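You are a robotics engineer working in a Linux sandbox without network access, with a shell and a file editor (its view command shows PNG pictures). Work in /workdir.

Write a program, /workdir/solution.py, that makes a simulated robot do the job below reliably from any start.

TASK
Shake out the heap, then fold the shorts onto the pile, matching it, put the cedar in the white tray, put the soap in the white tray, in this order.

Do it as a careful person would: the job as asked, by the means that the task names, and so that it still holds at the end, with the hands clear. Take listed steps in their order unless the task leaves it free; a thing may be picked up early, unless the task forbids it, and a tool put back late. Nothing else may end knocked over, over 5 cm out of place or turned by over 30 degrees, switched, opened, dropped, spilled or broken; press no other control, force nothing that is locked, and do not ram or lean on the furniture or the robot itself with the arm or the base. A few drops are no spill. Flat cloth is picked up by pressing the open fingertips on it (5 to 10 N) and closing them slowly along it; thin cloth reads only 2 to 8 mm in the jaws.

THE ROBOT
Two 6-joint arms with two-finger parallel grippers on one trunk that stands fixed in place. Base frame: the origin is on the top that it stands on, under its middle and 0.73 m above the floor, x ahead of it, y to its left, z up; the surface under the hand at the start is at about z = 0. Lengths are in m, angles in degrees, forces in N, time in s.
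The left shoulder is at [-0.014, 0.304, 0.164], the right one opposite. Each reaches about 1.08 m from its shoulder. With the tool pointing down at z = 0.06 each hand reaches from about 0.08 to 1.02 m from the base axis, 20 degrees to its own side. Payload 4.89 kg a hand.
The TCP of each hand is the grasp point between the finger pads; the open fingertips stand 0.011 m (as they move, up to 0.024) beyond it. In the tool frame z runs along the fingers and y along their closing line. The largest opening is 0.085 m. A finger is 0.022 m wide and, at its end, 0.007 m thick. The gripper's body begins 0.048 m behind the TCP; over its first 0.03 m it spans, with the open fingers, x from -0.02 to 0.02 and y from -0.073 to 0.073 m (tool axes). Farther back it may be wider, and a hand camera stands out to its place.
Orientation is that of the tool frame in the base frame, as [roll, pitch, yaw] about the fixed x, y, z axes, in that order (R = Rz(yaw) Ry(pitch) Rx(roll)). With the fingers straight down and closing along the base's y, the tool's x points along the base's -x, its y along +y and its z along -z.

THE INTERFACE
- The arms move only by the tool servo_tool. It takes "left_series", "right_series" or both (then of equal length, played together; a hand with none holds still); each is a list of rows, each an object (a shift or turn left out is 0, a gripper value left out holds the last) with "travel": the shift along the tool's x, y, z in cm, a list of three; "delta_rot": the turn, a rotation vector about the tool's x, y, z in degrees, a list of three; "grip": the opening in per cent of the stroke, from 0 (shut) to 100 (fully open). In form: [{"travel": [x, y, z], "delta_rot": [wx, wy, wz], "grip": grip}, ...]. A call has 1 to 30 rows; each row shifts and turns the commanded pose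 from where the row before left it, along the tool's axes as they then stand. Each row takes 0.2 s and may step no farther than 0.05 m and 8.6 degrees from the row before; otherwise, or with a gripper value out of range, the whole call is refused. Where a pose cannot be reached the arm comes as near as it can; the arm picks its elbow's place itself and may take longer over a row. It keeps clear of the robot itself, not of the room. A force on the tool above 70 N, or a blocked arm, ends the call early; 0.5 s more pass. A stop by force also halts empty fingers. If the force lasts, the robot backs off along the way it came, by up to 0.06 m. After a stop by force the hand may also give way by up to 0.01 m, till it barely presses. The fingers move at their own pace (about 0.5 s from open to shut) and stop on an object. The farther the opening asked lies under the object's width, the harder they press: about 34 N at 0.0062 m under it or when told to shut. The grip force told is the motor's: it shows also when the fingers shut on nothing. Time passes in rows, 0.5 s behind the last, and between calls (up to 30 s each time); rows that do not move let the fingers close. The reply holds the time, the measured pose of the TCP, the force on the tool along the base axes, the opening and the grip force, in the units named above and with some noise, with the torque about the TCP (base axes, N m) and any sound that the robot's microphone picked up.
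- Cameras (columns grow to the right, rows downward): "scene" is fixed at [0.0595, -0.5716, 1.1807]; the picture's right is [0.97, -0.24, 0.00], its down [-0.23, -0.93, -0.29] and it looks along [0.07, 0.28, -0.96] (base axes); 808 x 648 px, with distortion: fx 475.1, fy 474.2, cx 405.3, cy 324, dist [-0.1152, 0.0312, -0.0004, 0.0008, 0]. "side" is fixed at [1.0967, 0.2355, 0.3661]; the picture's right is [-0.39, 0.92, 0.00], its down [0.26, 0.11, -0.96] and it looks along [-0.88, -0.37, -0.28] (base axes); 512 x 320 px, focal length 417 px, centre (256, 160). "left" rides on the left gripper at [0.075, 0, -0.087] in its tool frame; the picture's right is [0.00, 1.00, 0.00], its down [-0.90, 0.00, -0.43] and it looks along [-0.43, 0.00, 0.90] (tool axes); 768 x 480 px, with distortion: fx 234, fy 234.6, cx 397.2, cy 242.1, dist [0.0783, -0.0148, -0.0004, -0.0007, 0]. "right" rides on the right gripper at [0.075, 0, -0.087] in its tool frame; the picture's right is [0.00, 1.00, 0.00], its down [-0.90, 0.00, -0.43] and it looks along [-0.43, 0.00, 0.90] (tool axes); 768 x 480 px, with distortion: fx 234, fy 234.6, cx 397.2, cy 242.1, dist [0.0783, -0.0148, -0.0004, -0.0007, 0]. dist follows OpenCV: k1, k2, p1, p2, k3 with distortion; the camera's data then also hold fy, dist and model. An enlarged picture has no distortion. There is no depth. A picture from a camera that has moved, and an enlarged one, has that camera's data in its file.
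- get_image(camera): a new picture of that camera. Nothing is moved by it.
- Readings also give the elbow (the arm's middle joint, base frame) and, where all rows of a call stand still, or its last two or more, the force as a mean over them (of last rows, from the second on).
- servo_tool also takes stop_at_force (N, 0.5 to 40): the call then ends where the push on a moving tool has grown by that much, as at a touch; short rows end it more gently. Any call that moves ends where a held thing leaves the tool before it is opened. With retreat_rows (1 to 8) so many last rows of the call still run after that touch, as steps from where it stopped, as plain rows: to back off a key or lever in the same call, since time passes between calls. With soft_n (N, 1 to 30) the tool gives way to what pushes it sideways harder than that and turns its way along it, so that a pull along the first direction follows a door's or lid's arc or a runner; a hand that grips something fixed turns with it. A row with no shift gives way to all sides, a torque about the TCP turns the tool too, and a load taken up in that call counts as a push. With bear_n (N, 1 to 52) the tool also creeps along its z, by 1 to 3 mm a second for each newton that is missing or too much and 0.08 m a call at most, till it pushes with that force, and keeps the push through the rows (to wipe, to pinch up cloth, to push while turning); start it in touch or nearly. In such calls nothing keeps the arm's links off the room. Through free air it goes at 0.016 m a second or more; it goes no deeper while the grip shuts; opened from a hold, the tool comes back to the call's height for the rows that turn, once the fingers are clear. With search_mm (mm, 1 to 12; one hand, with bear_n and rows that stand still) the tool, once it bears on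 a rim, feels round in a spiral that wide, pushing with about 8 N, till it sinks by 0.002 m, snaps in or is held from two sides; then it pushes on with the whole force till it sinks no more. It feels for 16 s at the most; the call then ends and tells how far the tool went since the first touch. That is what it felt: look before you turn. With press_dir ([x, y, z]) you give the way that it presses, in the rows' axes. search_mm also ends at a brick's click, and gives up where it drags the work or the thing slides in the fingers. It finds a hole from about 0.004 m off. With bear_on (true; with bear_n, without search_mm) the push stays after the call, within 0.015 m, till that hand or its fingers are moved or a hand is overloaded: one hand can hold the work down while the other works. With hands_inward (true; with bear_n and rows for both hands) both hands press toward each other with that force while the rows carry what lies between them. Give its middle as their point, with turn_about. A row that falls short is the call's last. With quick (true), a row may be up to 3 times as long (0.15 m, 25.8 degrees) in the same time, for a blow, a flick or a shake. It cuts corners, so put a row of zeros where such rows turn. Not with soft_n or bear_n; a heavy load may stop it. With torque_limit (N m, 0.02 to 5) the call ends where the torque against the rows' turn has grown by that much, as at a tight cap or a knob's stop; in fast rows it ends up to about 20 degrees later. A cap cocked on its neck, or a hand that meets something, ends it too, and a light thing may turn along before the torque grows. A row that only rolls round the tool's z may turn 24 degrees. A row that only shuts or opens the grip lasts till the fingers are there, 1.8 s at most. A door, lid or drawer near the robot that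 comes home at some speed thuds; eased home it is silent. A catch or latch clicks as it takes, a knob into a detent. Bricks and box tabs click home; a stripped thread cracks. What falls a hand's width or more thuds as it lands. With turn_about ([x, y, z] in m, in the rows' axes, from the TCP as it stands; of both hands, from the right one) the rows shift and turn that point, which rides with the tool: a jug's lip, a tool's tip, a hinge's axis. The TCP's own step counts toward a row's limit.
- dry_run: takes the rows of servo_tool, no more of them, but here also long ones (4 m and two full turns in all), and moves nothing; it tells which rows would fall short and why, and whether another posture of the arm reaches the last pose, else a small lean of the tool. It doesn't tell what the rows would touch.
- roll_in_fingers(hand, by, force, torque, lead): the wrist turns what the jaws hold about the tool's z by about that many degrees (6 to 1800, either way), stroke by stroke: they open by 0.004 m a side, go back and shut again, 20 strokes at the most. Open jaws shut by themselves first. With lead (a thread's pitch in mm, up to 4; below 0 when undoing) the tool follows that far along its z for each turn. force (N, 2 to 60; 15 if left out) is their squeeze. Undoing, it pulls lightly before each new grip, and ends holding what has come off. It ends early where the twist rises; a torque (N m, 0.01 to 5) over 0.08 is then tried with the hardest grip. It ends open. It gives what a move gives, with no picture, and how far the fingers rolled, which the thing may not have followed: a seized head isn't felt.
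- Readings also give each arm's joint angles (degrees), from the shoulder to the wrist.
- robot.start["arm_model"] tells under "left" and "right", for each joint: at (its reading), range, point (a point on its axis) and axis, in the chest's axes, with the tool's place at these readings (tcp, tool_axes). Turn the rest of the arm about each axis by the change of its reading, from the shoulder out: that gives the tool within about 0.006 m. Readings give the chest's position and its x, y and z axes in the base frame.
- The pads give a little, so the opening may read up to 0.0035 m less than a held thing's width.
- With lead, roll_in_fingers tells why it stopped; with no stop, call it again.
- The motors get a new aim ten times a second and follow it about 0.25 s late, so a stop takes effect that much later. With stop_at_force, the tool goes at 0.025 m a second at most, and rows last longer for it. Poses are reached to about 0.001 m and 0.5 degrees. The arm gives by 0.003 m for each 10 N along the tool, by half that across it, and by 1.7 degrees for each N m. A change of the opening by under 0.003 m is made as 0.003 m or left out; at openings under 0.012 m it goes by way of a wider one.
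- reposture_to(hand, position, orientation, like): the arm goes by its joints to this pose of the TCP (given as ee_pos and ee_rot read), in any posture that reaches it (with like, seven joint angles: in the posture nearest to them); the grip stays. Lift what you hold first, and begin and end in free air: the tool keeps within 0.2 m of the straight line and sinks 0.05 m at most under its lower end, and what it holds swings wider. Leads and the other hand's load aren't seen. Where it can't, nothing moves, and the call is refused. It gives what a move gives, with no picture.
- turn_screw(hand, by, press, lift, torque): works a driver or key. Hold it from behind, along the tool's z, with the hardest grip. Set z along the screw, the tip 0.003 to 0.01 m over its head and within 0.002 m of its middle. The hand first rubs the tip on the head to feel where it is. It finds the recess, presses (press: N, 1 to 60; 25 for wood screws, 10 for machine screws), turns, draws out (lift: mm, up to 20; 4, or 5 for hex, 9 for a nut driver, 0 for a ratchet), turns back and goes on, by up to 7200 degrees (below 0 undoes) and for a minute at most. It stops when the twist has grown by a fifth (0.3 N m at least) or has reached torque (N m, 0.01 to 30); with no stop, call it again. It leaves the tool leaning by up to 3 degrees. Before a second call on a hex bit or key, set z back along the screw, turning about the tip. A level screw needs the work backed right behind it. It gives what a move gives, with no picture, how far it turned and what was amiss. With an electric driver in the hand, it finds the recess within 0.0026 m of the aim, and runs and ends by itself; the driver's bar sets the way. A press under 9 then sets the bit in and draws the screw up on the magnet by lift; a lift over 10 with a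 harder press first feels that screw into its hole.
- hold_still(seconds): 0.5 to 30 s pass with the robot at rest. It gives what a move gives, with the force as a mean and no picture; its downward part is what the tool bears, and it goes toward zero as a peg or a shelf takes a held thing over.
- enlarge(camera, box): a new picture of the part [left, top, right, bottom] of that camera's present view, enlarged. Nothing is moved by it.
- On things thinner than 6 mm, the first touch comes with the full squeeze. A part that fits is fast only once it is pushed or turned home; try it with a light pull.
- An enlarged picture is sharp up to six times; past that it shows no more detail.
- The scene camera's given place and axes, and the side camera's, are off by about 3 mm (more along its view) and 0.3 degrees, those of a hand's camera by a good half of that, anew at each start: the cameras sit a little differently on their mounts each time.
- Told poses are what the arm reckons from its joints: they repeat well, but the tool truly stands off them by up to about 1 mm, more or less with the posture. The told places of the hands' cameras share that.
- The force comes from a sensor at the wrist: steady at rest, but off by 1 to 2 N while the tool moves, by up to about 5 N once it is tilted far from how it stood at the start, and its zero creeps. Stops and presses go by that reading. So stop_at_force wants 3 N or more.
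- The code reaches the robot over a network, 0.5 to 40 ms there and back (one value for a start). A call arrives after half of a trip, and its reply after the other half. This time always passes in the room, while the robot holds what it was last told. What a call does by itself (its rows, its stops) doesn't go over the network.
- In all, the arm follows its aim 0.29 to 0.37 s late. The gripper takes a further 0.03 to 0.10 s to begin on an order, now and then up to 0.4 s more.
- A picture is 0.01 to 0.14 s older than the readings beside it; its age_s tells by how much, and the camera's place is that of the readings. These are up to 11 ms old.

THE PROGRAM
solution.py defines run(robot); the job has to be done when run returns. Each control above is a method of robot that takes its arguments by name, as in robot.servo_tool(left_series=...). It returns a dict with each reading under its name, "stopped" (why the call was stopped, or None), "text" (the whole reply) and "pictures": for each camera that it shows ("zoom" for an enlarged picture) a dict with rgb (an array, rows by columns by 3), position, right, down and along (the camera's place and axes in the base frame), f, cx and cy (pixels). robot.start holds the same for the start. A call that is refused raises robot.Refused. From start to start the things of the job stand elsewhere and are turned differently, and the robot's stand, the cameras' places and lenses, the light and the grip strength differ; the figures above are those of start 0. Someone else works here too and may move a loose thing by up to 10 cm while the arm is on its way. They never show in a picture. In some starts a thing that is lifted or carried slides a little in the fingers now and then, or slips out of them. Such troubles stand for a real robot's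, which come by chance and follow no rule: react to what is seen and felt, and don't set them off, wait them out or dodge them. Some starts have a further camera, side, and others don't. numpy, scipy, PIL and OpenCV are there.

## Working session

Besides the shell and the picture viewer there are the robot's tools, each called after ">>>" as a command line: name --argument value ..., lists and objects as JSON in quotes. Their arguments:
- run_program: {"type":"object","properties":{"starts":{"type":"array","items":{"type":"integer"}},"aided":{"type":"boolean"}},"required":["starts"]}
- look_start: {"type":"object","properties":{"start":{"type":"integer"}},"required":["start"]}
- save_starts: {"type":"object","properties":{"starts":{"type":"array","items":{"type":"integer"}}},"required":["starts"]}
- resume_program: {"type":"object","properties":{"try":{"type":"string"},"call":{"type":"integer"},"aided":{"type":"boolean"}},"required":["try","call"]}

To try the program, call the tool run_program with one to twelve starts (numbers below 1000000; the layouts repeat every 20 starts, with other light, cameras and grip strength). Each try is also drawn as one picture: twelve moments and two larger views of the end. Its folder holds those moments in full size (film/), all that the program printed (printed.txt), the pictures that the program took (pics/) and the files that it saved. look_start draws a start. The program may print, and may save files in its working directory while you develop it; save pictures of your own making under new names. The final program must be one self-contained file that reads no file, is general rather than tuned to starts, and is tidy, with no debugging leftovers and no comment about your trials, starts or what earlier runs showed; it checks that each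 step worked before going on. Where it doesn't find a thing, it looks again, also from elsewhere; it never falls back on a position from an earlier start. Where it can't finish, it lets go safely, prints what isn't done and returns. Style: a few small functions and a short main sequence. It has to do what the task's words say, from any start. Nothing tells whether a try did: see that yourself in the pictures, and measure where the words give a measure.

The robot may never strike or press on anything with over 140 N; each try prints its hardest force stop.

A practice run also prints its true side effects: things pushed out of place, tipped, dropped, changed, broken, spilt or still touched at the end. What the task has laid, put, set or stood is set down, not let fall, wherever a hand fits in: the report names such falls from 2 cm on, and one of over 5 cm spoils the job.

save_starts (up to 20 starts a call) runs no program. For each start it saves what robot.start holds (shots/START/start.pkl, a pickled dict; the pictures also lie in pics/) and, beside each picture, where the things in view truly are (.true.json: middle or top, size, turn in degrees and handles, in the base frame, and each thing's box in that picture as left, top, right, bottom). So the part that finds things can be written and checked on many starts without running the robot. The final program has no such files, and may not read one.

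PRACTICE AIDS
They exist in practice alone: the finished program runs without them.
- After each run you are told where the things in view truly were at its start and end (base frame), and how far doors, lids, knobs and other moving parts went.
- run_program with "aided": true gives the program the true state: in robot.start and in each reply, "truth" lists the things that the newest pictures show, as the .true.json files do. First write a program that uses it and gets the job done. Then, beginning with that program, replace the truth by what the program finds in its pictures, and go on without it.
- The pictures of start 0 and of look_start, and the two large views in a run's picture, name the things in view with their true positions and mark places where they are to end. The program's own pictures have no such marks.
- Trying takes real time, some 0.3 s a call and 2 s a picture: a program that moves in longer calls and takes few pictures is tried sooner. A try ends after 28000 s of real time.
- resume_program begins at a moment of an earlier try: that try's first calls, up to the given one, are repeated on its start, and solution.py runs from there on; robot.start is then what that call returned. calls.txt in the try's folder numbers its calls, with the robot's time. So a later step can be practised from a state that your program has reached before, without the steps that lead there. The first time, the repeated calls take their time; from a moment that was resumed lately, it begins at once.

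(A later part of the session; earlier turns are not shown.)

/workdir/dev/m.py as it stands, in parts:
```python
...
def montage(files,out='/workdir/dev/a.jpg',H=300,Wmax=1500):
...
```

>>> run_program --starts '[4,5,6,7,8,9,10,11,12,14,15,17]' --aided true

```text
start 4: the program crashed; ended at 22 s after 19 calls; force stops 0; side effects: none; picture: runs/021_start4/film.png
truly, at the start (base frame, m): green shorts middle [0.311, -0.361, 0.033], its own corners (two of the hem, then the upper outer ends) [[0.357, -0.371, 0.001], [0.348, -0.242, 0.001], [0.243, -0.243, 0.006], [0.218, -0.391, 0.002]], the middle of its top edge [0.291, -0.285, 0.001], 18% lying open; cedar middle [0.488, -0.019, 0.02], turned 101.0 degrees; cedar dish top [0.468, 0.195, 0.012], turned 95.0 degrees; soap middle [0.481, 0.061, 0.018], turned 86.0 degrees; folded orange shorts middle [0.268, 0.085, 0.032], turned 97.0 degrees; folded orange shorts middle [0.287, 0.085, 0.016], turned 94.0 degrees; linen board middle [0.321, 0.086, 0.004], turned 95.0 degrees; white tray middle [0.468, 0.195, 0.017], turned 95.0 degrees
truly, at the end (base frame, m): green shorts middle [0.311, -0.361, 0.033], its own corners (two of the hem, then the upper outer ends) [[0.357, -0.371, 0.001], [0.348, -0.242, 0.001], [0.243, -0.243, 0.006], [0.218, -0.391, 0.002]], the middle of its top edge [0.291, -0.285, 0.001], 18% lying open; cedar middle [0.468, 0.219, 0.024], turned 96.0 degrees; cedar dish top [0.468, 0.195, 0.012], turned 95.0 degrees; soap middle [0.481, 0.061, 0.018], turned 86.0 degrees; white tray middle [0.468, 0.195, 0.017], turned 95.0 degrees; linen board middle [0.321, 0.086, 0.004], turned 95.0 degrees; folded orange shorts middle [0.268, 0.085, 0.032], turned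 97.0 degrees; folded orange shorts middle [0.287, 0.085, 0.016], turned 94.0 degrees
cedar 7 0 [ 0.485 -0.017 14.036]
tray 28 0 [0.468 0.193 5.44 ]
cedar 28 0 [ 0.486 -0.02  10.62 ]
10 stopped in row 9 (left hand): the force on the tool changed by as much as was asked; the commanded pose now lies on the row's line, as far along as the tool got
15 stopped in row 9 (left hand): the force on the tool changed by as much as was asked; the commanded pose now lies on the row's line, as far along as the tool got
soap 32 2 [ 0.48   0.059 -3.576]
Traceback (most recent call last):
  File "solution.py", line 3, in run
    def run(robot): prog.run(wrap.Log(robot))
                    ~~~~~~~~^^^^^^^^^^^^^^^^^
  File "/workdir/dev/prog.py", line 327, in run
    stow(arms, "soap", -0.024)
    ~~~~^^^^^^^^^^^^^^^^^^^^^^
  File "/workdir/dev/prog.py", line 302, in stow
    (spot, yaw), (tray, tray_yaw) = footprint(picture, name), footprint(picture, "tray")
                 ^^^^^^^^^^^^^^^^
TypeError: cannot unpack non-iterable NoneType object

start 5: the program ran to its end; ended at 38 s after 32 calls; force stops 0; side effects: none; picture: runs/021_start5/film.png
truly, at the start (base frame, m): green shorts middle [0.311, -0.311, 0.033], its own corners (two of the hem, then the upper outer ends) [[0.357, -0.321, 0.001], [0.348, -0.192, 0.001], [0.243, -0.193, 0.006], [0.218, -0.341, 0.002]], the middle of its top edge [0.291, -0.235, 0.001], 18% lying open; cedar middle [0.491, 0.022, 0.02], turned 102.0 degrees; cedar dish top [0.469, 0.236, 0.012], turned 96.0 degrees; soap middle [0.483, 0.102, 0.018], turned 87.0 degrees; white tray middle [0.469, 0.236, 0.017], turned 96.0 degrees; linen board middle [0.323, 0.126, 0.004], turned 96.0 degrees; folded orange shorts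 middle [0.271, 0.124, 0.032], turned 97.0 degrees; folded orange shorts middle [0.289, 0.124, 0.016], turned 95.0 degrees
truly, at the end (base frame, m): green shorts middle [0.311, -0.311, 0.033], its own corners (two of the hem, then the upper outer ends) [[0.357, -0.321, 0.001], [0.348, -0.192, 0.001], [0.243, -0.193, 0.006], [0.218, -0.341, 0.002]], the middle of its top edge [0.291, -0.235, 0.001], 18% lying open; cedar middle [0.453, 0.054, 0.02], turned 108.0 degrees; cedar dish top [0.47, 0.235, 0.012], turned 96.0 degrees; soap middle [0.47, 0.211, 0.022], turned 96.0 degrees; white tray middle [0.47, 0.235, 0.017], turned 96.0 degrees; linen board middle [0.323, 0.126, 0.004], turned 96.0 degrees; folded orange shorts middle [0.271, 0.124, 0.032], turned 97.0 degrees; folded orange shorts middle [0.289, 0.124, 0.016], turned 95.0 degrees
cedar 26 0 [ 0.49   0.022 11.31 ]
tray 42 0 [0.469 0.235 5.752]
cedar 28 0 [ 0.49   0.022 11.31 ]
10 stopped in row 9 (left hand): the force on the tool changed by as much as was asked; the commanded pose now lies on the row's line, as far along as the tool got
15 stopped in row 10 (left hand): the force on the tool changed by as much as was asked; the commanded pose now lies on the row's line, as far along as the tool got
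soap 54 1 [ 0.482  0.101 -3.013]
tray 40 0 [0.469 0.236 5.8  ]
soap 41 1 [ 0.485  0.101 -2.726]
23 stopped in row 9 (left hand): the force on the tool changed by as much as was asked; the commanded pose now lies on the row's line, as far along as the tool got
28 stopped in row 9 (left hand): the force on the tool changed by as much as was asked; the commanded pose now lies on the row's line, as far along as the tool got

start 6: the program crashed; ended at 23 s after 19 calls; force stops 0; side effects: none; picture: runs/021_start6/film.png
truly, at the start (base frame, m): green shorts middle [0.299, -0.269, 0.033], its own corners (two of the hem, then the upper outer ends) [[0.253, -0.259, 0.001], [0.262, -0.388, 0.001], [0.367, -0.387, 0.006], [0.392, -0.239, 0.002]], the middle of its top edge [0.319, -0.345, 0.001], 18% lying open; cedar middle [0.486, 0.066, 0.02], turned 101.0 degrees; cedar dish top [0.467, 0.281, 0.012], turned 95.0 degrees; soap middle [0.479, 0.146, 0.018], turned 86.0 degrees; folded orange shorts middle [0.267, 0.171, 0.032], turned 96.0 degrees; folded orange shorts middle [0.285, 0.171, 0.016], turned 94.0 degrees; linen board middle [0.319, 0.172, 0.004], turned 95.0 degrees
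truly, at the end (base frame, m): green shorts middle [0.299, -0.269, 0.033], its own corners (two of the hem, then the upper outer ends) [[0.253, -0.259, 0.001], [0.262, -0.388, 0.001], [0.367, -0.387, 0.006], [0.392, -0.239, 0.002]], the middle of its top edge [0.319, -0.345, 0.001], 18% lying open; cedar middle [0.465, 0.306, 0.024], turned 95.0 degrees; cedar dish top [0.467, 0.281, 0.012], turned 95.0 degrees; soap middle [0.479, 0.146, 0.018], turned 86.0 degrees; white tray middle [0.467, 0.281, 0.017], turned 95.0 degrees; linen board middle [0.319, 0.172, 0.004], turned 95.0 degrees; folded orange shorts middle [0.267, 0.171, 0.032], turned 96.0 degrees; folded orange shorts middle [0.285, 0.171, 0.016], turned 94.0 degrees
cedar 30 0 [ 0.488  0.066 11.539]
tray 46 0 [0.469 0.281 5.228]
cedar 34 0 [ 0.488  0.066 11.31 ]
10 stopped in row 9 (left hand): the force on the tool changed by as much as was asked; the commanded pose now lies on the row's line, as far along as the tool got
15 stopped in row 9 (left hand): the force on the tool changed by as much as was asked; the commanded pose now lies on the row's line, as far along as the tool got
soap 53 2 [ 0.481  0.145 -3.691]
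Traceback (most recent call last):
  File "solution.py", line 3, in run
    def run(robot): prog.run(wrap.Log(robot))
                    ~~~~~~~~^^^^^^^^^^^^^^^^^
  File "/workdir/dev/prog.py", line 327, in run
    stow(arms, "soap", -0.024)
    ~~~~^^^^^^^^^^^^^^^^^^^^^^
  File "/workdir/dev/prog.py", line 302, in stow
    (spot, yaw), (tray, tray_yaw) = footprint(picture, name), footprint(picture, "tray")
                 ^^^^^^^^^^^^^^^^
TypeError: cannot unpack non-iterable NoneType object

start 7: the program ran to its end; ended at 36 s after 32 calls; force stops 0; side effects: none; picture: runs/021_start7/film.png
truly, at the start (base frame, m): green shorts middle [0.299, -0.269, 0.033], its own corners (two of the hem, then the upper outer ends) [[0.253, -0.259, 0.001], [0.262, -0.388, 0.001], [0.367, -0.387, 0.006], [0.392, -0.239, 0.002]], the middle of its top edge [0.319, -0.345, 0.001], 18% lying open; cedar middle [0.495, 0.019, 0.02], turned 104.0 degrees; cedar dish top [0.466, 0.232, 0.012], turned 98.0 degrees; soap middle [0.484, 0.098, 0.018], turned 89.0 degrees; white tray middle [0.466, 0.232, 0.017], turned 98.0 degrees; linen board middle [0.323, 0.116, 0.004], turned 98.0 degrees; folded orange shorts middle [0.271, 0.113, 0.032], turned 99.0 degrees; folded orange shorts middle [0.289, 0.112, 0.016], turned 96.0 degrees
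truly, at the end (base frame, m): green shorts middle [0.299, -0.269, 0.033], its own corners (two of the hem, then the upper outer ends) [[0.253, -0.259, 0.001], [0.262, -0.388, 0.001], [0.367, -0.387, 0.006], [0.392, -0.239, 0.002]], the middle of its top edge [0.319, -0.345, 0.001], 18% lying open; cedar middle [0.495, 0.049, 0.02], turned 108.0 degrees; cedar dish top [0.466, 0.232, 0.012], turned 98.0 degrees; soap middle [0.484, 0.098, 0.018], turned 89.0 degrees; white tray middle [0.466, 0.232, 0.017], turned 98.0 degrees; linen board middle [0.323, 0.116, 0.004], turned 98.0 degrees; folded orange shorts middle [0.271, 0.113, 0.032], turned 99.0 degrees; folded orange shorts middle [0.289, 0.112, 0.016], turned 96.0 degrees
cedar 28 0 [ 0.495  0.016 12.529]
tray 40 0 [0.466 0.23  7.883]
cedar 37 0 [ 0.496  0.018 14.036]
10 stopped in row 4 (left hand): the force on the tool changed by as much as was asked; the commanded pose now lies on the row's line, as far along as the tool got
soap 57 7 [0.484 0.096 0.   ]
tray 40 0 [0.466 0.23  7.753]
soap 30 4 [0.488 0.097 0.   ]
23 stopped in row 4 (left hand): the force on the tool changed by as much as was asked; the commanded pose now lies on the row's line, as far along as the tool got

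start 8: the program crashed; ended at 6 s after 6 calls; force stops 0; side effects: none; picture: runs/021_start8/film.png
truly, at the start (base frame, m): green shorts middle [0.299, -0.319, 0.033], its own corners (two of the hem, then the upper outer ends) [[0.253, -0.309, 0.001], [0.262, -0.438, 0.001], [0.367, -0.437, 0.006], [0.392, -0.289, 0.002]], the middle of its top edge [0.319, -0.395, 0.001], 18% lying open; cedar middle [0.467, -0.05, 0.02], turned 93.0 degrees; cedar dish top [0.479, 0.164, 0.012], turned 87.0 degrees; soap middle [0.471, 0.03, 0.018], turned 78.0 degrees; linen board middle [0.317, 0.078, 0.004], turned 87.0 degrees; white tray middle [0.479, 0.164, 0.017], turned 87.0 degrees; folded orange shorts middle [0.265, 0.085, 0.032], turned 88.0 degrees; folded orange shorts middle [0.285, 0.084, 0.016], turned 85.0 degrees
truly, at the end (base frame, m): green shorts middle [0.299, -0.319, 0.033], its own corners (two of the hem, then the upper outer ends) [[0.253, -0.309, 0.001], [0.262, -0.438, 0.001], [0.367, -0.437, 0.006], [0.392, -0.289, 0.002]], the middle of its top edge [0.319, -0.395, 0.001], 18% lying open; cedar middle [0.467, -0.05, 0.02], turned 93.0 degrees; cedar dish top [0.479, 0.164, 0.012], turned 87.0 degrees; soap middle [0.471, 0.03, 0.018], turned 78.0 degrees; white tray middle [0.479, 0.164, 0.017], turned 87.0 degrees; linen board middle [0.317, 0.078, 0.004], turned 87.0 degrees; folded orange shorts middle [0.265, 0.085, 0.032], turned 88.0 degrees; folded orange shorts middle [0.285, 0.084, 0.016], turned 85.0 degrees
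tray 30 0 [ 0.479  0.163 -3.417]
Traceback (most recent call last):
  File "solution.py", line 3, in run
    def run(robot): prog.run(wrap.Log(robot))
                    ~~~~~~~~^^^^^^^^^^^^^^^^^
  File "/workdir/dev/prog.py", line 326, in run
    stow(arms, "cedar", 0.026)
    ~~~~^^^^^^^^^^^^^^^^^^^^^^
  File "/workdir/dev/prog.py", line 302, in stow
    (spot, yaw), (tray, tray_yaw) = footprint(picture, name), footprint(picture, "tray")
    ^^^^^^^^^^^
TypeError: cannot unpack non-iterable NoneType object

start 9: the program crashed; ended at 22 s after 19 calls; force stops 0; side effects: none; picture: runs/021_start9/film.png
truly, at the start (base frame, m): green shorts middle [0.299, -0.269, 0.033], its own corners (two of the hem, then the upper outer ends) [[0.253, -0.259, 0.001], [0.262, -0.388, 0.001], [0.367, -0.387, 0.006], [0.392, -0.239, 0.002]], the middle of its top edge [0.319, -0.345, 0.001], 18% lying open; cedar middle [0.464, 0.042, 0.02], turned 90.0 degrees; cedar dish top [0.487, 0.256, 0.012], turned 84.0 degrees; soap middle [0.472, 0.121, 0.018], turned 75.0 degrees; white tray middle [0.487, 0.256, 0.017], turned 84.0 degrees; linen board middle [0.32, 0.178, 0.004], turned 84.0 degrees; folded orange shorts middle [0.269, 0.187, 0.032], turned 85.0 degrees; folded orange shorts middle [0.288, 0.181, 0.016], turned 83.0 degrees
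truly, at the end (base frame, m): green shorts middle [0.299, -0.269, 0.033], its own corners (two of the hem, then the upper outer ends) [[0.253, -0.259, 0.001], [0.262, -0.388, 0.001], [0.367, -0.387, 0.006], [0.392, -0.239, 0.002]], the middle of its top edge [0.319, -0.345, 0.001], 18% lying open; cedar middle [0.493, 0.28, 0.024], turned 84.0 degrees; cedar dish top [0.487, 0.256, 0.012], turned 84.0 degrees; soap middle [0.472, 0.121, 0.018], turned 75.0 degrees; white tray middle [0.487, 0.256, 0.017], turned 84.0 degrees; linen board middle [0.32, 0.178, 0.004], turned 84.0 degrees; folded orange shorts middle [0.269, 0.187, 0.032], turned 85.0 degrees; folded orange shorts middle [0.288, 0.181, 0.016], turned 83.0 degrees
cedar 23 0 [0.465 0.043 0.   ]
tray 42 0 [ 0.489  0.254 -6.009]
cedar 20 0 [0.462 0.042 0.   ]
10 stopped in row 9 (left hand): the force on the tool changed by as much as was asked; the commanded pose now lies on the row's line, as far along as the tool got
15 stopped in row 9 (left hand): the force on the tool changed by as much as was asked; the commanded pose now lies on the row's line, as far along as the tool got
soap 41 0 [  0.473   0.119 -14.931]
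Traceback (most recent call last):
  File "solution.py", line 3, in run
    def run(robot): prog.run(wrap.Log(robot))
                    ~~~~~~~~^^^^^^^^^^^^^^^^^
  File "/workdir/dev/prog.py", line 327, in run
    stow(arms, "soap", -0.024)
    ~~~~^^^^^^^^^^^^^^^^^^^^^^
  File "/workdir/dev/prog.py", line 302, in stow
    (spot, yaw), (tray, tray_yaw) = footprint(picture, name), footprint(picture, "tray")
                 ^^^^^^^^^^^^^^^^
TypeError: cannot unpack non-iterable NoneType object

start 10: the program crashed; ended at 23 s after 19 calls; force stops 0; side effects: none; picture: runs/021_start10/film.png
truly, at the start (base frame, m): green shorts middle [0.311, -0.311, 0.033], its own corners (two of the hem, then the upper outer ends) [[0.357, -0.321, 0.001], [0.348, -0.192, 0.001], [0.243, -0.193, 0.006], [0.218, -0.341, 0.002]], the middle of its top edge [0.291, -0.235, 0.001], 18% lying open; cedar middle [0.466, 0.025, 0.02], turned 92.0 degrees; cedar dish top [0.48, 0.24, 0.012], turned 86.0 degrees; soap middle [0.471, 0.105, 0.018], turned 77.0 degrees; folded orange shorts middle [0.266, 0.163, 0.032], turned 87.0 degrees; folded orange shorts middle [0.286, 0.16, 0.016], turned 85.0 degrees; linen board middle [0.317, 0.156, 0.004], turned 86.0 degrees; white tray middle [0.48, 0.24, 0.017], turned 86.0 degrees
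truly, at the end (base frame, m): green shorts middle [0.311, -0.311, 0.033], its own corners (two of the hem, then the upper outer ends) [[0.357, -0.321, 0.001], [0.348, -0.192, 0.001], [0.243, -0.193, 0.006], [0.218, -0.341, 0.002]], the middle of its top edge [0.291, -0.235, 0.001], 18% lying open; cedar middle [0.484, 0.269, 0.024], turned 86.0 degrees; cedar dish top [0.481, 0.242, 0.012], turned 86.0 degrees; soap middle [0.471, 0.105, 0.018], turned 77.0 degrees; white tray middle [0.481, 0.242, 0.017], turned 86.0 degrees; linen board middle [0.317, 0.156, 0.004], turned 86.0 degrees; folded orange shorts middle [0.266, 0.163, 0.032], turned 87.0 degrees; folded orange shorts middle [0.286, 0.16, 0.016], turned 85.0 degrees
cedar 13 0 [0.466 0.027 0.   ]
tray 31 0 [ 0.482  0.241 -3.731]
cedar 14 0 [0.466 0.026 0.   ]
10 stopped in row 9 (left hand): the force on the tool changed by as much as was asked; the commanded pose now lies on the row's line, as far along as the tool got
15 stopped in row 9 (left hand): the force on the tool changed by as much as was asked; the commanded pose now lies on the row's line, as far along as the tool got
soap 35 2 [  0.472   0.105 -12.529]
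Traceback (most recent call last):
  File "solution.py", line 3, in run
    def run(robot): prog.run(wrap.Log(robot))
                    ~~~~~~~~^^^^^^^^^^^^^^^^^
  File "/workdir/dev/prog.py", line 327, in run
    stow(arms, "soap", -0.024)
    ~~~~^^^^^^^^^^^^^^^^^^^^^^
  File "/workdir/dev/prog.py", line 302, in stow
    (spot, yaw), (tray, tray_yaw) = footprint(picture, name), footprint(picture, "tray")
                 ^^^^^^^^^^^^^^^^
TypeError: cannot unpack non-iterable NoneType object

start 11: the program crashed; ended at 22 s after 19 calls; force stops 0; side effects: none; picture: runs/021_start11/film.png
truly, at the start (base frame, m): green shorts middle [0.299, -0.319, 0.033], its own corners (two of the hem, then the upper outer ends) [[0.253, -0.309, 0.001], [0.262, -0.438, 0.001], [0.367, -0.437, 0.006], [0.392, -0.289, 0.002]], the middle of its top edge [0.319, -0.395, 0.001], 18% lying open; cedar middle [0.466, 0.012, 0.02], turned 92.0 degrees; cedar dish top [0.483, 0.226, 0.012], turned 86.0 degrees; soap middle [0.472, 0.091, 0.018], turned 77.0 degrees; linen board middle [0.319, 0.143, 0.004], turned 86.0 degrees; folded orange shorts middle [0.267, 0.151, 0.032], turned 87.0 degrees; folded orange shorts middle [0.287, 0.148, 0.016], turned 84.0 degrees; white tray middle [0.483, 0.226, 0.017], turned 86.0 degrees
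truly, at the end (base frame, m): green shorts middle [0.299, -0.319, 0.033], its own corners (two of the hem, then the upper outer ends) [[0.253, -0.309, 0.001], [0.262, -0.438, 0.001], [0.367, -0.437, 0.006], [0.392, -0.289, 0.002]], the middle of its top edge [0.319, -0.395, 0.001], 18% lying open; cedar middle [0.485, 0.251, 0.024], turned 86.0 degrees; cedar dish top [0.483, 0.226, 0.012], turned 86.0 degrees; soap middle [0.472, 0.091, 0.018], turned 77.0 degrees; white tray middle [0.483, 0.226, 0.017], turned 86.0 degrees; linen board middle [0.319, 0.143, 0.004], turned 86.0 degrees; folded orange shorts middle [0.267, 0.151, 0.032], turned 87.0 degrees; folded orange shorts middle [0.287, 0.148, 0.016], turned 84.0 degrees
cedar 16 0 [0.464 0.011 0.   ]
tray 38 0 [ 0.482  0.225 -4.316]
cedar 19 0 [0.464 0.01  0.   ]
10 stopped in row 9 (left hand): the force on the tool changed by as much as was asked; the commanded pose now lies on the row's line, as far along as the tool got
15 stopped in row 9 (left hand): the force on the tool changed by as much as was asked; the commanded pose now lies on the row's line, as far along as the tool got
soap 37 3 [  0.471   0.088 -14.036]
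Traceback (most recent call last):
  File "solution.py", line 3, in run
    def run(robot): prog.run(wrap.Log(robot))
                    ~~~~~~~~^^^^^^^^^^^^^^^^^
  File "/workdir/dev/prog.py", line 327, in run
    stow(arms, "soap", -0.024)
    ~~~~^^^^^^^^^^^^^^^^^^^^^^
  File "/workdir/dev/prog.py", line 302, in stow
    (spot, yaw), (tray, tray_yaw) = footprint(picture, name), footprint(picture, "tray")
                 ^^^^^^^^^^^^^^^^
TypeError: cannot unpack non-iterable NoneType object

start 12: the program crashed; ended at 21 s after 19 calls; force stops 0; side effects: none; picture: runs/021_start12/film.png
truly, at the start (base frame, m): green shorts middle [0.299, -0.269, 0.033], its own corners (two of the hem, then the upper outer ends) [[0.253, -0.259, 0.001], [0.262, -0.388, 0.001], [0.367, -0.387, 0.006], [0.392, -0.239, 0.002]], the middle of its top edge [0.319, -0.345, 0.001], 18% lying open; cedar middle [0.498, 0.062, 0.02], turned 103.0 degrees; cedar dish top [0.471, 0.276, 0.012], turned 97.0 degrees; soap middle [0.488, 0.142, 0.018], turned 88.0 degrees; folded orange shorts middle [0.275, 0.159, 0.032], turned 98.0 degrees; folded orange shorts middle [0.293, 0.159, 0.016], turned 96.0 degrees; linen board middle [0.327, 0.162, 0.004], turned 97.0 degrees; white tray middle [0.471, 0.276, 0.017], turned 97.0 degrees
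truly, at the end (base frame, m): green shorts middle [0.299, -0.269, 0.033], its own corners (two of the hem, then the upper outer ends) [[0.253, -0.259, 0.001], [0.262, -0.388, 0.001], [0.367, -0.387, 0.006], [0.392, -0.239, 0.002]], the middle of its top edge [0.319, -0.345, 0.001], 18% lying open; cedar middle [0.469, 0.305, 0.024], turned 97.0 degrees; cedar dish top [0.471, 0.278, 0.012], turned 97.0 degrees; soap middle [0.488, 0.142, 0.018], turned 88.0 degrees; white tray middle [0.471, 0.278, 0.017], turned 97.0 degrees; linen board middle [0.327, 0.162, 0.004], turned 97.0 degrees; folded orange shorts middle [0.275, 0.159, 0.032], turned 98.0 degrees; folded orange shorts middle [0.293, 0.159, 0.016], turned 96.0 degrees
cedar 14 0 [ 0.492  0.063 14.036]
tray 41 0 [0.468 0.277 7.125]
cedar 14 0 [ 0.493  0.061 11.539]
10 stopped in row 9 (left hand): the force on the tool changed by as much as was asked; the commanded pose now lies on the row's line, as far along as the tool got
15 stopped in row 9 (left hand): the force on the tool changed by as much as was asked; the commanded pose now lies on the row's line, as far along as the tool got
soap 53 1 [0.484 0.141 0.   ]
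Traceback (most recent call last):
  File "solution.py", line 3, in run
    def run(robot): prog.run(wrap.Log(robot))
                    ~~~~~~~~^^^^^^^^^^^^^^^^^
  File "/workdir/dev/prog.py", line 327, in run
    stow(arms, "soap", -0.024)
    ~~~~^^^^^^^^^^^^^^^^^^^^^^
  File "/workdir/dev/prog.py", line 302, in stow
    (spot, yaw), (tray, tray_yaw) = footprint(picture, name), footprint(picture, "tray")
                 ^^^^^^^^^^^^^^^^
TypeError: cannot unpack non-iterable NoneType object

start 14: the program crashed; ended at 22 s after 19 calls; force stops 0; side effects: none; picture: runs/021_start14/film.png
truly, at the start (base frame, m): green shorts middle [0.299, -0.269, 0.033], its own corners (two of the hem, then the upper outer ends) [[0.253, -0.259, 0.001], [0.262, -0.388, 0.001], [0.367, -0.387, 0.006], [0.392, -0.239, 0.002]], the middle of its top edge [0.319, -0.345, 0.001], 18% lying open; cedar middle [0.464, -0.006, 0.02], turned 90.0 degrees; cedar dish top [0.486, 0.208, 0.012], turned 84.0 degrees; soap middle [0.472, 0.074, 0.018], turned 75.0 degrees; folded orange shorts middle [0.269, 0.138, 0.032], turned 86.0 degrees; folded orange shorts middle [0.288, 0.133, 0.016], turned 83.0 degrees; linen board middle [0.32, 0.129, 0.004], turned 84.0 degrees; white tray middle [0.486, 0.208, 0.017], turned 84.0 degrees
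truly, at the end (base frame, m): green shorts middle [0.299, -0.269, 0.033], its own corners (two of the hem, then the upper outer ends) [[0.253, -0.259, 0.001], [0.262, -0.388, 0.001], [0.367, -0.387, 0.006], [0.392, -0.239, 0.002]], the middle of its top edge [0.319, -0.345, 0.001], 18% lying open; cedar middle [0.49, 0.23, 0.024], turned 84.0 degrees; cedar dish top [0.486, 0.208, 0.012], turned 84.0 degrees; soap middle [0.472, 0.074, 0.018], turned 75.0 degrees; white tray middle [0.486, 0.208, 0.017], turned 84.0 degrees; linen board middle [0.32, 0.129, 0.004], turned 84.0 degrees; folded orange shorts middle [0.269, 0.138, 0.032], turned 86.0 degrees; folded orange shorts middle [0.288, 0.133, 0.016], turned 83.0 degrees
cedar 15 0 [ 0.464 -0.005  0.   ]
tray 32 0 [ 0.486  0.205 -5.51 ]
cedar 13 0 [ 0.463 -0.007  0.   ]
10 stopped in row 9 (left hand): the force on the tool changed by as much as was asked; the commanded pose now lies on the row's line, as far along as the tool got
15 stopped in row 10 (left hand): the force on the tool changed by as much as was asked; the commanded pose now lies on the row's line, as far along as the tool got
soap 44 0 [  0.473   0.071 -14.931]
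Traceback (most recent call last):
  File "solution.py", line 3, in run
    def run(robot): prog.run(wrap.Log(robot))
                    ~~~~~~~~^^^^^^^^^^^^^^^^^
  File "/workdir/dev/prog.py", line 327, in run
    stow(arms, "soap", -0.024)
    ~~~~^^^^^^^^^^^^^^^^^^^^^^
  File "/workdir/dev/prog.py", line 302, in stow
    (spot, yaw), (tray, tray_yaw) = footprint(picture, name), footprint(picture, "tray")
                 ^^^^^^^^^^^^^^^^
TypeError: cannot unpack non-iterable NoneType object

start 15: the program crashed; ended at 22 s after 19 calls; force stops 0; side effects: none; picture: runs/021_start15/film.png
truly, at the start (base frame, m): green shorts middle [0.311, -0.311, 0.033], its own corners (two of the hem, then the upper outer ends) [[0.357, -0.321, 0.001], [0.348, -0.192, 0.001], [0.243, -0.193, 0.006], [0.218, -0.341, 0.002]], the middle of its top edge [0.291, -0.235, 0.001], 18% lying open; cedar middle [0.483, 0.063, 0.02], turned 102.0 degrees; cedar dish top [0.462, 0.277, 0.012], turned 96.0 degrees; soap middle [0.475, 0.142, 0.018], turned 87.0 degrees; folded orange shorts middle [0.263, 0.165, 0.032], turned 97.0 degrees; folded orange shorts middle [0.281, 0.165, 0.016], turned 94.0 degrees; linen board middle [0.315, 0.167, 0.004], turned 96.0 degrees; white tray middle [0.462, 0.277, 0.017], turned 96.0 degrees
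truly, at the end (base frame, m): green shorts middle [0.311, -0.311, 0.033], its own corners (two of the hem, then the upper outer ends) [[0.357, -0.321, 0.001], [0.348, -0.192, 0.001], [0.243, -0.193, 0.006], [0.218, -0.341, 0.002]], the middle of its top edge [0.291, -0.235, 0.001], 18% lying open; cedar middle [0.461, 0.306, 0.024], turned 96.0 degrees; cedar dish top [0.462, 0.28, 0.012], turned 96.0 degrees; soap middle [0.475, 0.142, 0.018], turned 87.0 degrees; white tray middle [0.462, 0.28, 0.017], turned 96.0 degrees; linen board middle [0.315, 0.167, 0.004], turned 96.0 degrees; folded orange shorts middle [0.263, 0.165, 0.032], turned 97.0 degrees; folded orange shorts middle [0.281, 0.165, 0.016], turned 94.0 degrees
cedar 11 0 [0.481 0.065 3.366]
tray 43 0 [0.462 0.278 5.793]
cedar 15 0 [ 0.481  0.065 11.31 ]
10 stopped in row 9 (left hand): the force on the tool changed by as much as was asked; the commanded pose now lies on the row's line, as far along as the tool got
15 stopped in row 9 (left hand): the force on the tool changed by as much as was asked; the commanded pose now lies on the row's line, as far along as the tool got
soap 34 0 [ 0.475  0.142 -2.664]
Traceback (most recent call last):
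  File "solution.py", line 3, in run
    def run(robot): prog.run(wrap.Log(robot))
                    ~~~~~~~~^^^^^^^^^^^^^^^^^
  File "/workdir/dev/prog.py", line 327, in run
    stow(arms, "soap", -0.024)
    ~~~~^^^^^^^^^^^^^^^^^^^^^^
  File "/workdir/dev/prog.py", line 302, in stow
    (spot, yaw), (tray, tray_yaw) = footprint(picture, name), footprint(picture, "tray")
                 ^^^^^^^^^^^^^^^^
TypeError: cannot unpack non-iterable NoneType object

start 17: the program crashed; ended at 22 s after 19 calls; force stops 0; side effects: none; picture: runs/021_start17/film.png
truly, at the start (base frame, m): green shorts middle [0.299, -0.269, 0.033], its own corners (two of the hem, then the upper outer ends) [[0.253, -0.259, 0.001], [0.262, -0.388, 0.001], [0.367, -0.387, 0.006], [0.392, -0.239, 0.002]], the middle of its top edge [0.319, -0.345, 0.001], 18% lying open; cedar middle [0.457, -0.007, 0.02], turned 87.0 degrees; cedar dish top [0.49, 0.205, 0.012], turned 81.0 degrees; soap middle [0.47, 0.072, 0.018], turned 72.0 degrees; folded orange shorts middle [0.27, 0.147, 0.032], turned 82.0 degrees; linen board middle [0.321, 0.135, 0.004], turned 81.0 degrees; folded orange shorts middle [0.287, 0.138, 0.016], turned 80.0 degrees; white tray middle [0.49, 0.205, 0.017], turned 81.0 degrees
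truly, at the end (base frame, m): green shorts middle [0.299, -0.269, 0.033], its own corners (two of the hem, then the upper outer ends) [[0.253, -0.259, 0.001], [0.262, -0.388, 0.001], [0.367, -0.387, 0.006], [0.392, -0.239, 0.002]], the middle of its top edge [0.319, -0.345, 0.001], 18% lying open; cedar middle [0.496, 0.234, 0.024], turned 81.0 degrees; cedar dish top [0.491, 0.208, 0.012], turned 81.0 degrees; soap middle [0.47, 0.072, 0.018], turned 72.0 degrees; white tray middle [0.491, 0.208, 0.017], turned 81.0 degrees; linen board middle [0.321, 0.135, 0.004], turned 81.0 degrees; folded orange shorts middle [0.27, 0.147, 0.032], turned 82.0 degrees; folded orange shorts middle [0.287, 0.138, 0.016], turned 80.0 degrees
cedar 31 0 [ 0.458 -0.004  0.   ]
tray 19 0 [ 0.491  0.208 -9.039]
cedar 22 0 [ 0.457 -0.007 -2.938]
10 stopped in row 9 (left hand): the force on the tool changed by as much as was asked; the commanded pose now lies on the row's line, as far along as the tool got
15 stopped in row 9 (left hand): the force on the tool changed by as much as was asked; the commanded pose now lies on the row's line, as far along as the tool got
soap 28 0 [  0.47    0.073 -18.435]
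Traceback (most recent call last):
  File "solution.py", line 3, in run
    def run(robot): prog.run(wrap.Log(robot))
                    ~~~~~~~~^^^^^^^^^^^^^^^^^
  File "/workdir/dev/prog.py", line 327, in run
    stow(arms, "soap", -0.024)
    ~~~~^^^^^^^^^^^^^^^^^^^^^^
  File "/workdir/dev/prog.py", line 302, in stow
    (spot, yaw), (tray, tray_yaw) = footprint(picture, name), footprint(picture, "tray")
                 ^^^^^^^^^^^^^^^^
TypeError: cannot unpack non-iterable NoneType object
```

```bash
cd /workdir; sed -n '8,60p' runs/021_start7/log.txt | cut -c1-150; echo; sed -n '14,40p' runs/021_start5/log.txt | cut -c1-150; cd dev; python3 - <<'E'
import m,glob
fs=sorted(glob.glob('/workdir/runs/021_start5/pics/*left.png'))[1:]+sorted(glob.glob('/workdir/runs/021_start15/pics/*left.png'))[1:]+sorted(glob.glob('/workdir/runs/021_start8/pics/*left.png'))[1:]
m.montage(fs,H=230)
E
```

```text
   l [0.439 0.13  0.27 ] F [-0.3, 0.7, 0.4] w 0.0853 0.0 J [16 15 83 64 81 13]
   T [[0.253 -0.259 0.001] [0.262 -0.388 0.001] [0.367 -0.387 0.006] [0.392 -0.239 0.002]] n [0.319 -0.345 0.001] open 0.18 top 0.115
#4 get_i picture t=None rt=2 10:10:12  left
   O [('cedar', [0.495, 0.019, 0.02], 104.0, 0), ('soap', [0.484, 0.098, 0.018], 89.0, 0), ('white', [0.466, 0.232, 0.017], 98.0, 0)]
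#5 servo move<stow t=5.9 rt=2 10:10:14  
   l [0.521 0.11  0.25 ] F [-0.4, 0.1, 0.0] w 0.059 0.1 J [18 15 85 85 85 17]
   T [[0.253 -0.259 0.001] [0.262 -0.388 0.001] [0.367 -0.387 0.006] [0.392 -0.239 0.002]] n [0.319 -0.345 0.001] open 0.18 top 0.115
#6 get_i picture<stow t=None rt=4 10:10:18  left
   O [('cedar', [0.495, 0.019, 0.02], 104.0, 0), ('soap', [0.484, 0.098, 0.018], 89.0, 0), ('white', [0.466, 0.232, 0.017], 98.0, 0)]
#7 servo move<stow t=8.4 rt=4 10:10:22  
   l [0.495 0.016 0.089] F [-0.3, 0.4, 0.7] w 0.059 0.0 J [ 30  22 104 126  90  42]
   T [[0.253 -0.259 0.001] [0.262 -0.388 0.001] [0.367 -0.387 0.006] [0.392 -0.239 0.002]] n [0.319 -0.345 0.001] open 0.18 top 0.115
#8 get_i picture<stow t=None rt=2 10:10:24  left
   O [('cedar', [0.495, 0.019, 0.02], 104.0, 0), ('soap', [0.484, 0.098, 0.018], 89.0, 0), ('white', [0.466, 0.232, 0.017], 98.0, 0)]
#9 servo move<stow t=9.5 rt=1 10:10:26  
   l [0.496 0.018 0.06 ] F [-0.3, -0.2, 0.2] w 0.059 0.1 J [ 30  24 105 130  90  43]
   T [[0.253 -0.259 0.001] [0.262 -0.388 0.001] [0.367 -0.387 0.006] [0.392 -0.239 0.002]] n [0.319 -0.345 0.001] open 0.18 top 0.115
#10 servo touch_down<stow t=10.9 rt=3 10:10:29 stopped in row 4 (left hand): the force on the tool changed by as much as was asked; the commanded pose
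   l [0.496 0.018 0.051] F [-0.2, -0.5, 2.1] w 0.059 0.0 J [ 30  25 106 131  90  43]
   T [[0.253 -0.259 0.001] [0.262 -0.388 0.001] [0.367 -0.387 0.006] [0.392 -0.239 0.002]] n [0.319 -0.345 0.001] open 0.18 top 0.115
#11 servo move<stow t=11.7 rt=2 10:10:30  
   l [0.496 0.018 0.062] F [-0.6, 0.2, -0.3] w 0.059 0.0 J [ 30  24 105 130  90  43]
   T [[0.253 -0.259 0.001] [0.262 -0.388 0.001] [0.367 -0.387 0.006] [0.392 -0.239 0.002]] n [0.319 -0.345 0.001] open 0.18 top 0.115
#12 servo grip<stow t=13.0 rt=3 10:10:33  
   l [0.496 0.018 0.062] F [-0.5, 0.3, -0.4] w 0.0 28.4 J [ 30  24 105 130  90  43]
   T [[0.253 -0.259 0.001] [0.262 -0.388 0.001] [0.367 -0.387 0.006] [0.392 -0.239 0.002]] n [0.319 -0.345 0.001] open 0.18 top 0.115
#13 servo move<stow t=15.1 rt=3 10:10:36  
   l [0.462 0.256 0.098] F [-0.3, -0.5, 0.4] w 0.0 28.0 J [  4   2 128 129  90  12]
   T [[0.253 -0.259 0.001] [0.262 -0.388 0.001] [0.367 -0.387 0.006] [0.392 -0.239 0.002]] n [0.319 -0.345 0.001] open 0.18 top 0.115
#14 get_i picture<stow t=None rt=2 10:10:38  left
   O [('cedar', [0.494, 0.049, 0.02], 108.0, 0), ('soap', [0.484, 0.098, 0.018], 89.0, 0), ('white', [0.466, 0.232, 0.017], 98.0, 0)]
#15 servo touch_down<stow t=17.8 rt=4 10:10:43  
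   l [0.463 0.255 0.053] F [-0.8, -0.2, 0.2] w 0.0 28.0 J [  4   7 131 137  90  13]
   T [[0.253 -0.259 0.001] [0.262 -0.388 0.001] [0.367 -0.387 0.006] [0.392 -0.239 0.002]] n [0.319 -0.345 0.001] open 0.18 top 0.115
#16 servo grip<stow t=18.9 rt=3 10:10:45  
   l [0.462 0.255 0.053] F [-1.0, 0.1, 0.4] w 0.0101 0.0 J [  4   7 131 137  90  13]
   T [[0.253 -0.259 0.001] [0.262 -0.388 0.001] [0.367 -0.387 0.006] [0.392 -0.239 0.002]] n [0.319 -0.345 0.001] open 0.18 top 0.115
#17 servo move<stow t=20.0 rt=2 10:10:47  
   l [0.462 0.255 0.114] F [-0.6, 0.2, 0.2] w 0.0101 0.1 J [  4   0 127 126  90  13]
   T [[0.253 -0.259 0.001] [0.262 -0.388 0.001] [0.367 -0.387 0.006] [0.392 -0.239 0.002]] n [0.319 -0.345 0.001] open 0.18 top 0.115
#18 servo move<stow t=21.7 rt=2 10:10:49  
   l [0.52 0.11 0.25] F [-0.2, 0.1, 0.3] w 0.0598 0.1 J [18 15 85 85 86 17]
   T [[0.253 -0.259 0.001] [0.262 -0.388 0.001] [0.367 -0.387 0.006] [0.392 -0.239 0.002]] n [0.319 -0.345 0.001] open 0.18 top 0.115
#19 get_i picture<stow t=None rt=2 10:10:51  left
   O [('cedar', [0.494, 0.049, 0.02], 108.0, 0), ('soap', [0.484, 0.098, 0.018], 89.0, 0), ('white', [0.466, 0.232, 0.017], 98.0, 0)]
#20 servo move<stow t=23.8 rt=3 10:10:54  
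   l [0.484 0.096 0.09 ] F [-0.5, 0.2, 0.4] w 0.059 0.0 J [ 23  15 113 128  90  23]
   T [[0.253 -0.259 0.001] [0.262 -0.388 0.001] [0.367 -0.387 0.006] [0.392 -0.239 0.002]] n [0.319 -0.345 0.001] open 0.18 top 0.115
#21 get_i picture<stow t=None rt=3 10:10:57  left
   O [('cedar', [0.494, 0.049, 0.02], 108.0, 0), ('soap', [0.484, 0.098, 0.018], 89.0, 0), ('white', [0.466, 0.232, 0.017], 98.0, 0)]
#22 servo move<stow t=24.9 rt=2 10:10:59  
   l [0.488 0.097 0.059] F [-0.3, -0.4, 0.5] w 0.059 0.0 J [ 23  18 115 133  90  22]
   T [[0.253 -0.259 0.001] [0.262 -0.388 0.001] [0.367 -0.387 0.006] [0.392 -0.239 0.002]] n [0.319 -0.345 0.001] open 0.18 top 0.115

   T [[0.357 -0.321 0.001] [0.348 -0.192 0.001] [0.243 -0.193 0.006] [0.218 -0.341 0.002]] n [0.291 -0.235 0.001] open 0.18 top 0.115
#6 get_i picture<stow t=None rt=4 10:09:08  left
   O [('cedar', [0.491, 0.022, 0.02], 102.0, 0), ('soap', [0.483, 0.102, 0.018], 87.0, 0), ('white', [0.469, 0.236, 0.017], 96.0, 0)]
#7 servo move<stow t=8.1 rt=3 10:09:12  
   l [0.49  0.021 0.091] F [0.2, 0.4, 0.0] w 0.0592 0.0 J [ 30  21 104 126  90  40]
   T [[0.357 -0.321 0.001] [0.348 -0.192 0.001] [0.243 -0.193 0.006] [0.218 -0.341 0.002]] n [0.291 -0.235 0.001] open 0.18 top 0.115
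#8 get_i picture<stow t=None rt=3 10:09:15  left
   O [('cedar', [0.491, 0.022, 0.02], 102.0, 0), ('soap', [0.483, 0.102, 0.018], 87.0, 0), ('white', [0.469, 0.236, 0.017], 96.0, 0)]
#9 servo move<stow t=9.3 rt=2 10:09:17  
   l [0.491 0.022 0.059] F [0.0, -0.2, 0.0] w 0.0592 0.0 J [ 30  24 106 130  90  41]
   T [[0.357 -0.321 0.001] [0.348 -0.192 0.001] [0.243 -0.193 0.006] [0.218 -0.341 0.002]] n [0.291 -0.235 0.001] open 0.18 top 0.115
#10 servo touch_down<stow t=11.6 rt=5 10:09:22 stopped in row 9 (left hand): the force on the tool changed by as much as was asked; the commanded pose
   l [0.49  0.022 0.027] F [-0.2, -0.5, 0.8] w 0.0592 0.2 J [ 30  27 108 134  90  41]
   T [[0.357 -0.321 0.001] [0.348 -0.192 0.001] [0.243 -0.193 0.006] [0.218 -0.341 0.002]] n [0.291 -0.235 0.001] open 0.18 top 0.115
#11 servo move<stow t=12.4 rt=3 10:09:25  
   l [0.49  0.022 0.038] F [-0.1, 0.2, -0.8] w 0.0592 0.0 J [ 30  26 107 133  90  41]
   T [[0.357 -0.321 0.001] [0.348 -0.192 0.001] [0.243 -0.193 0.006] [0.218 -0.341 0.002]] n [0.291 -0.235 0.001] open 0.18 top 0.115
#12 servo grip<stow t=13.7 rt=2 10:09:27  
   l [0.49  0.022 0.038] F [0.0, 0.1, -0.9] w 0.0 26.3 J [ 30  26 107 133  90  41]
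   T [[0.357 -0.321 0.001] [0.348 -0.192 0.001] [0.243 -0.193 0.006] [0.218 -0.341 0.002]] n [0.291 -0.235 0.001] open 0.18 top 0.115
#13 servo move<stow t=15.8 rt=4 10:09:31  
   l [0.465 0.262 0.072] F [0.2, -0.1, -0.1] w 0.0 25.9 J [  3   4 130 135  90   9]
   T [[0.357 -0.321 0.001] [0.348 -0.192 0.001] [0.243 -0.193 0.006] [0.218 -0.341 0.002]] n [0.291 -0.235 0.001] open 0.18 top 0.115
#14 get_i picture<stow t=None rt=2 10:09:33  left
   O [('cedar', [0.453, 0.054, 0.02], 108.0, 0), ('soap', [0.483, 0.102, 0.018], 87.0, 0), ('white', [0.469, 0.236, 0.017], 96.0, 0)]
#15 servo touch_down<stow t=18.5 rt=4 10:09:37 stopped in row 10 (left hand): the force on the tool changed by as much as was asked; the commanded pos
   l [0.466 0.261 0.036] F [0.3, 0.5, 1.1] w 0.0 24.2 J [  4   9 132 142  90   9]
```

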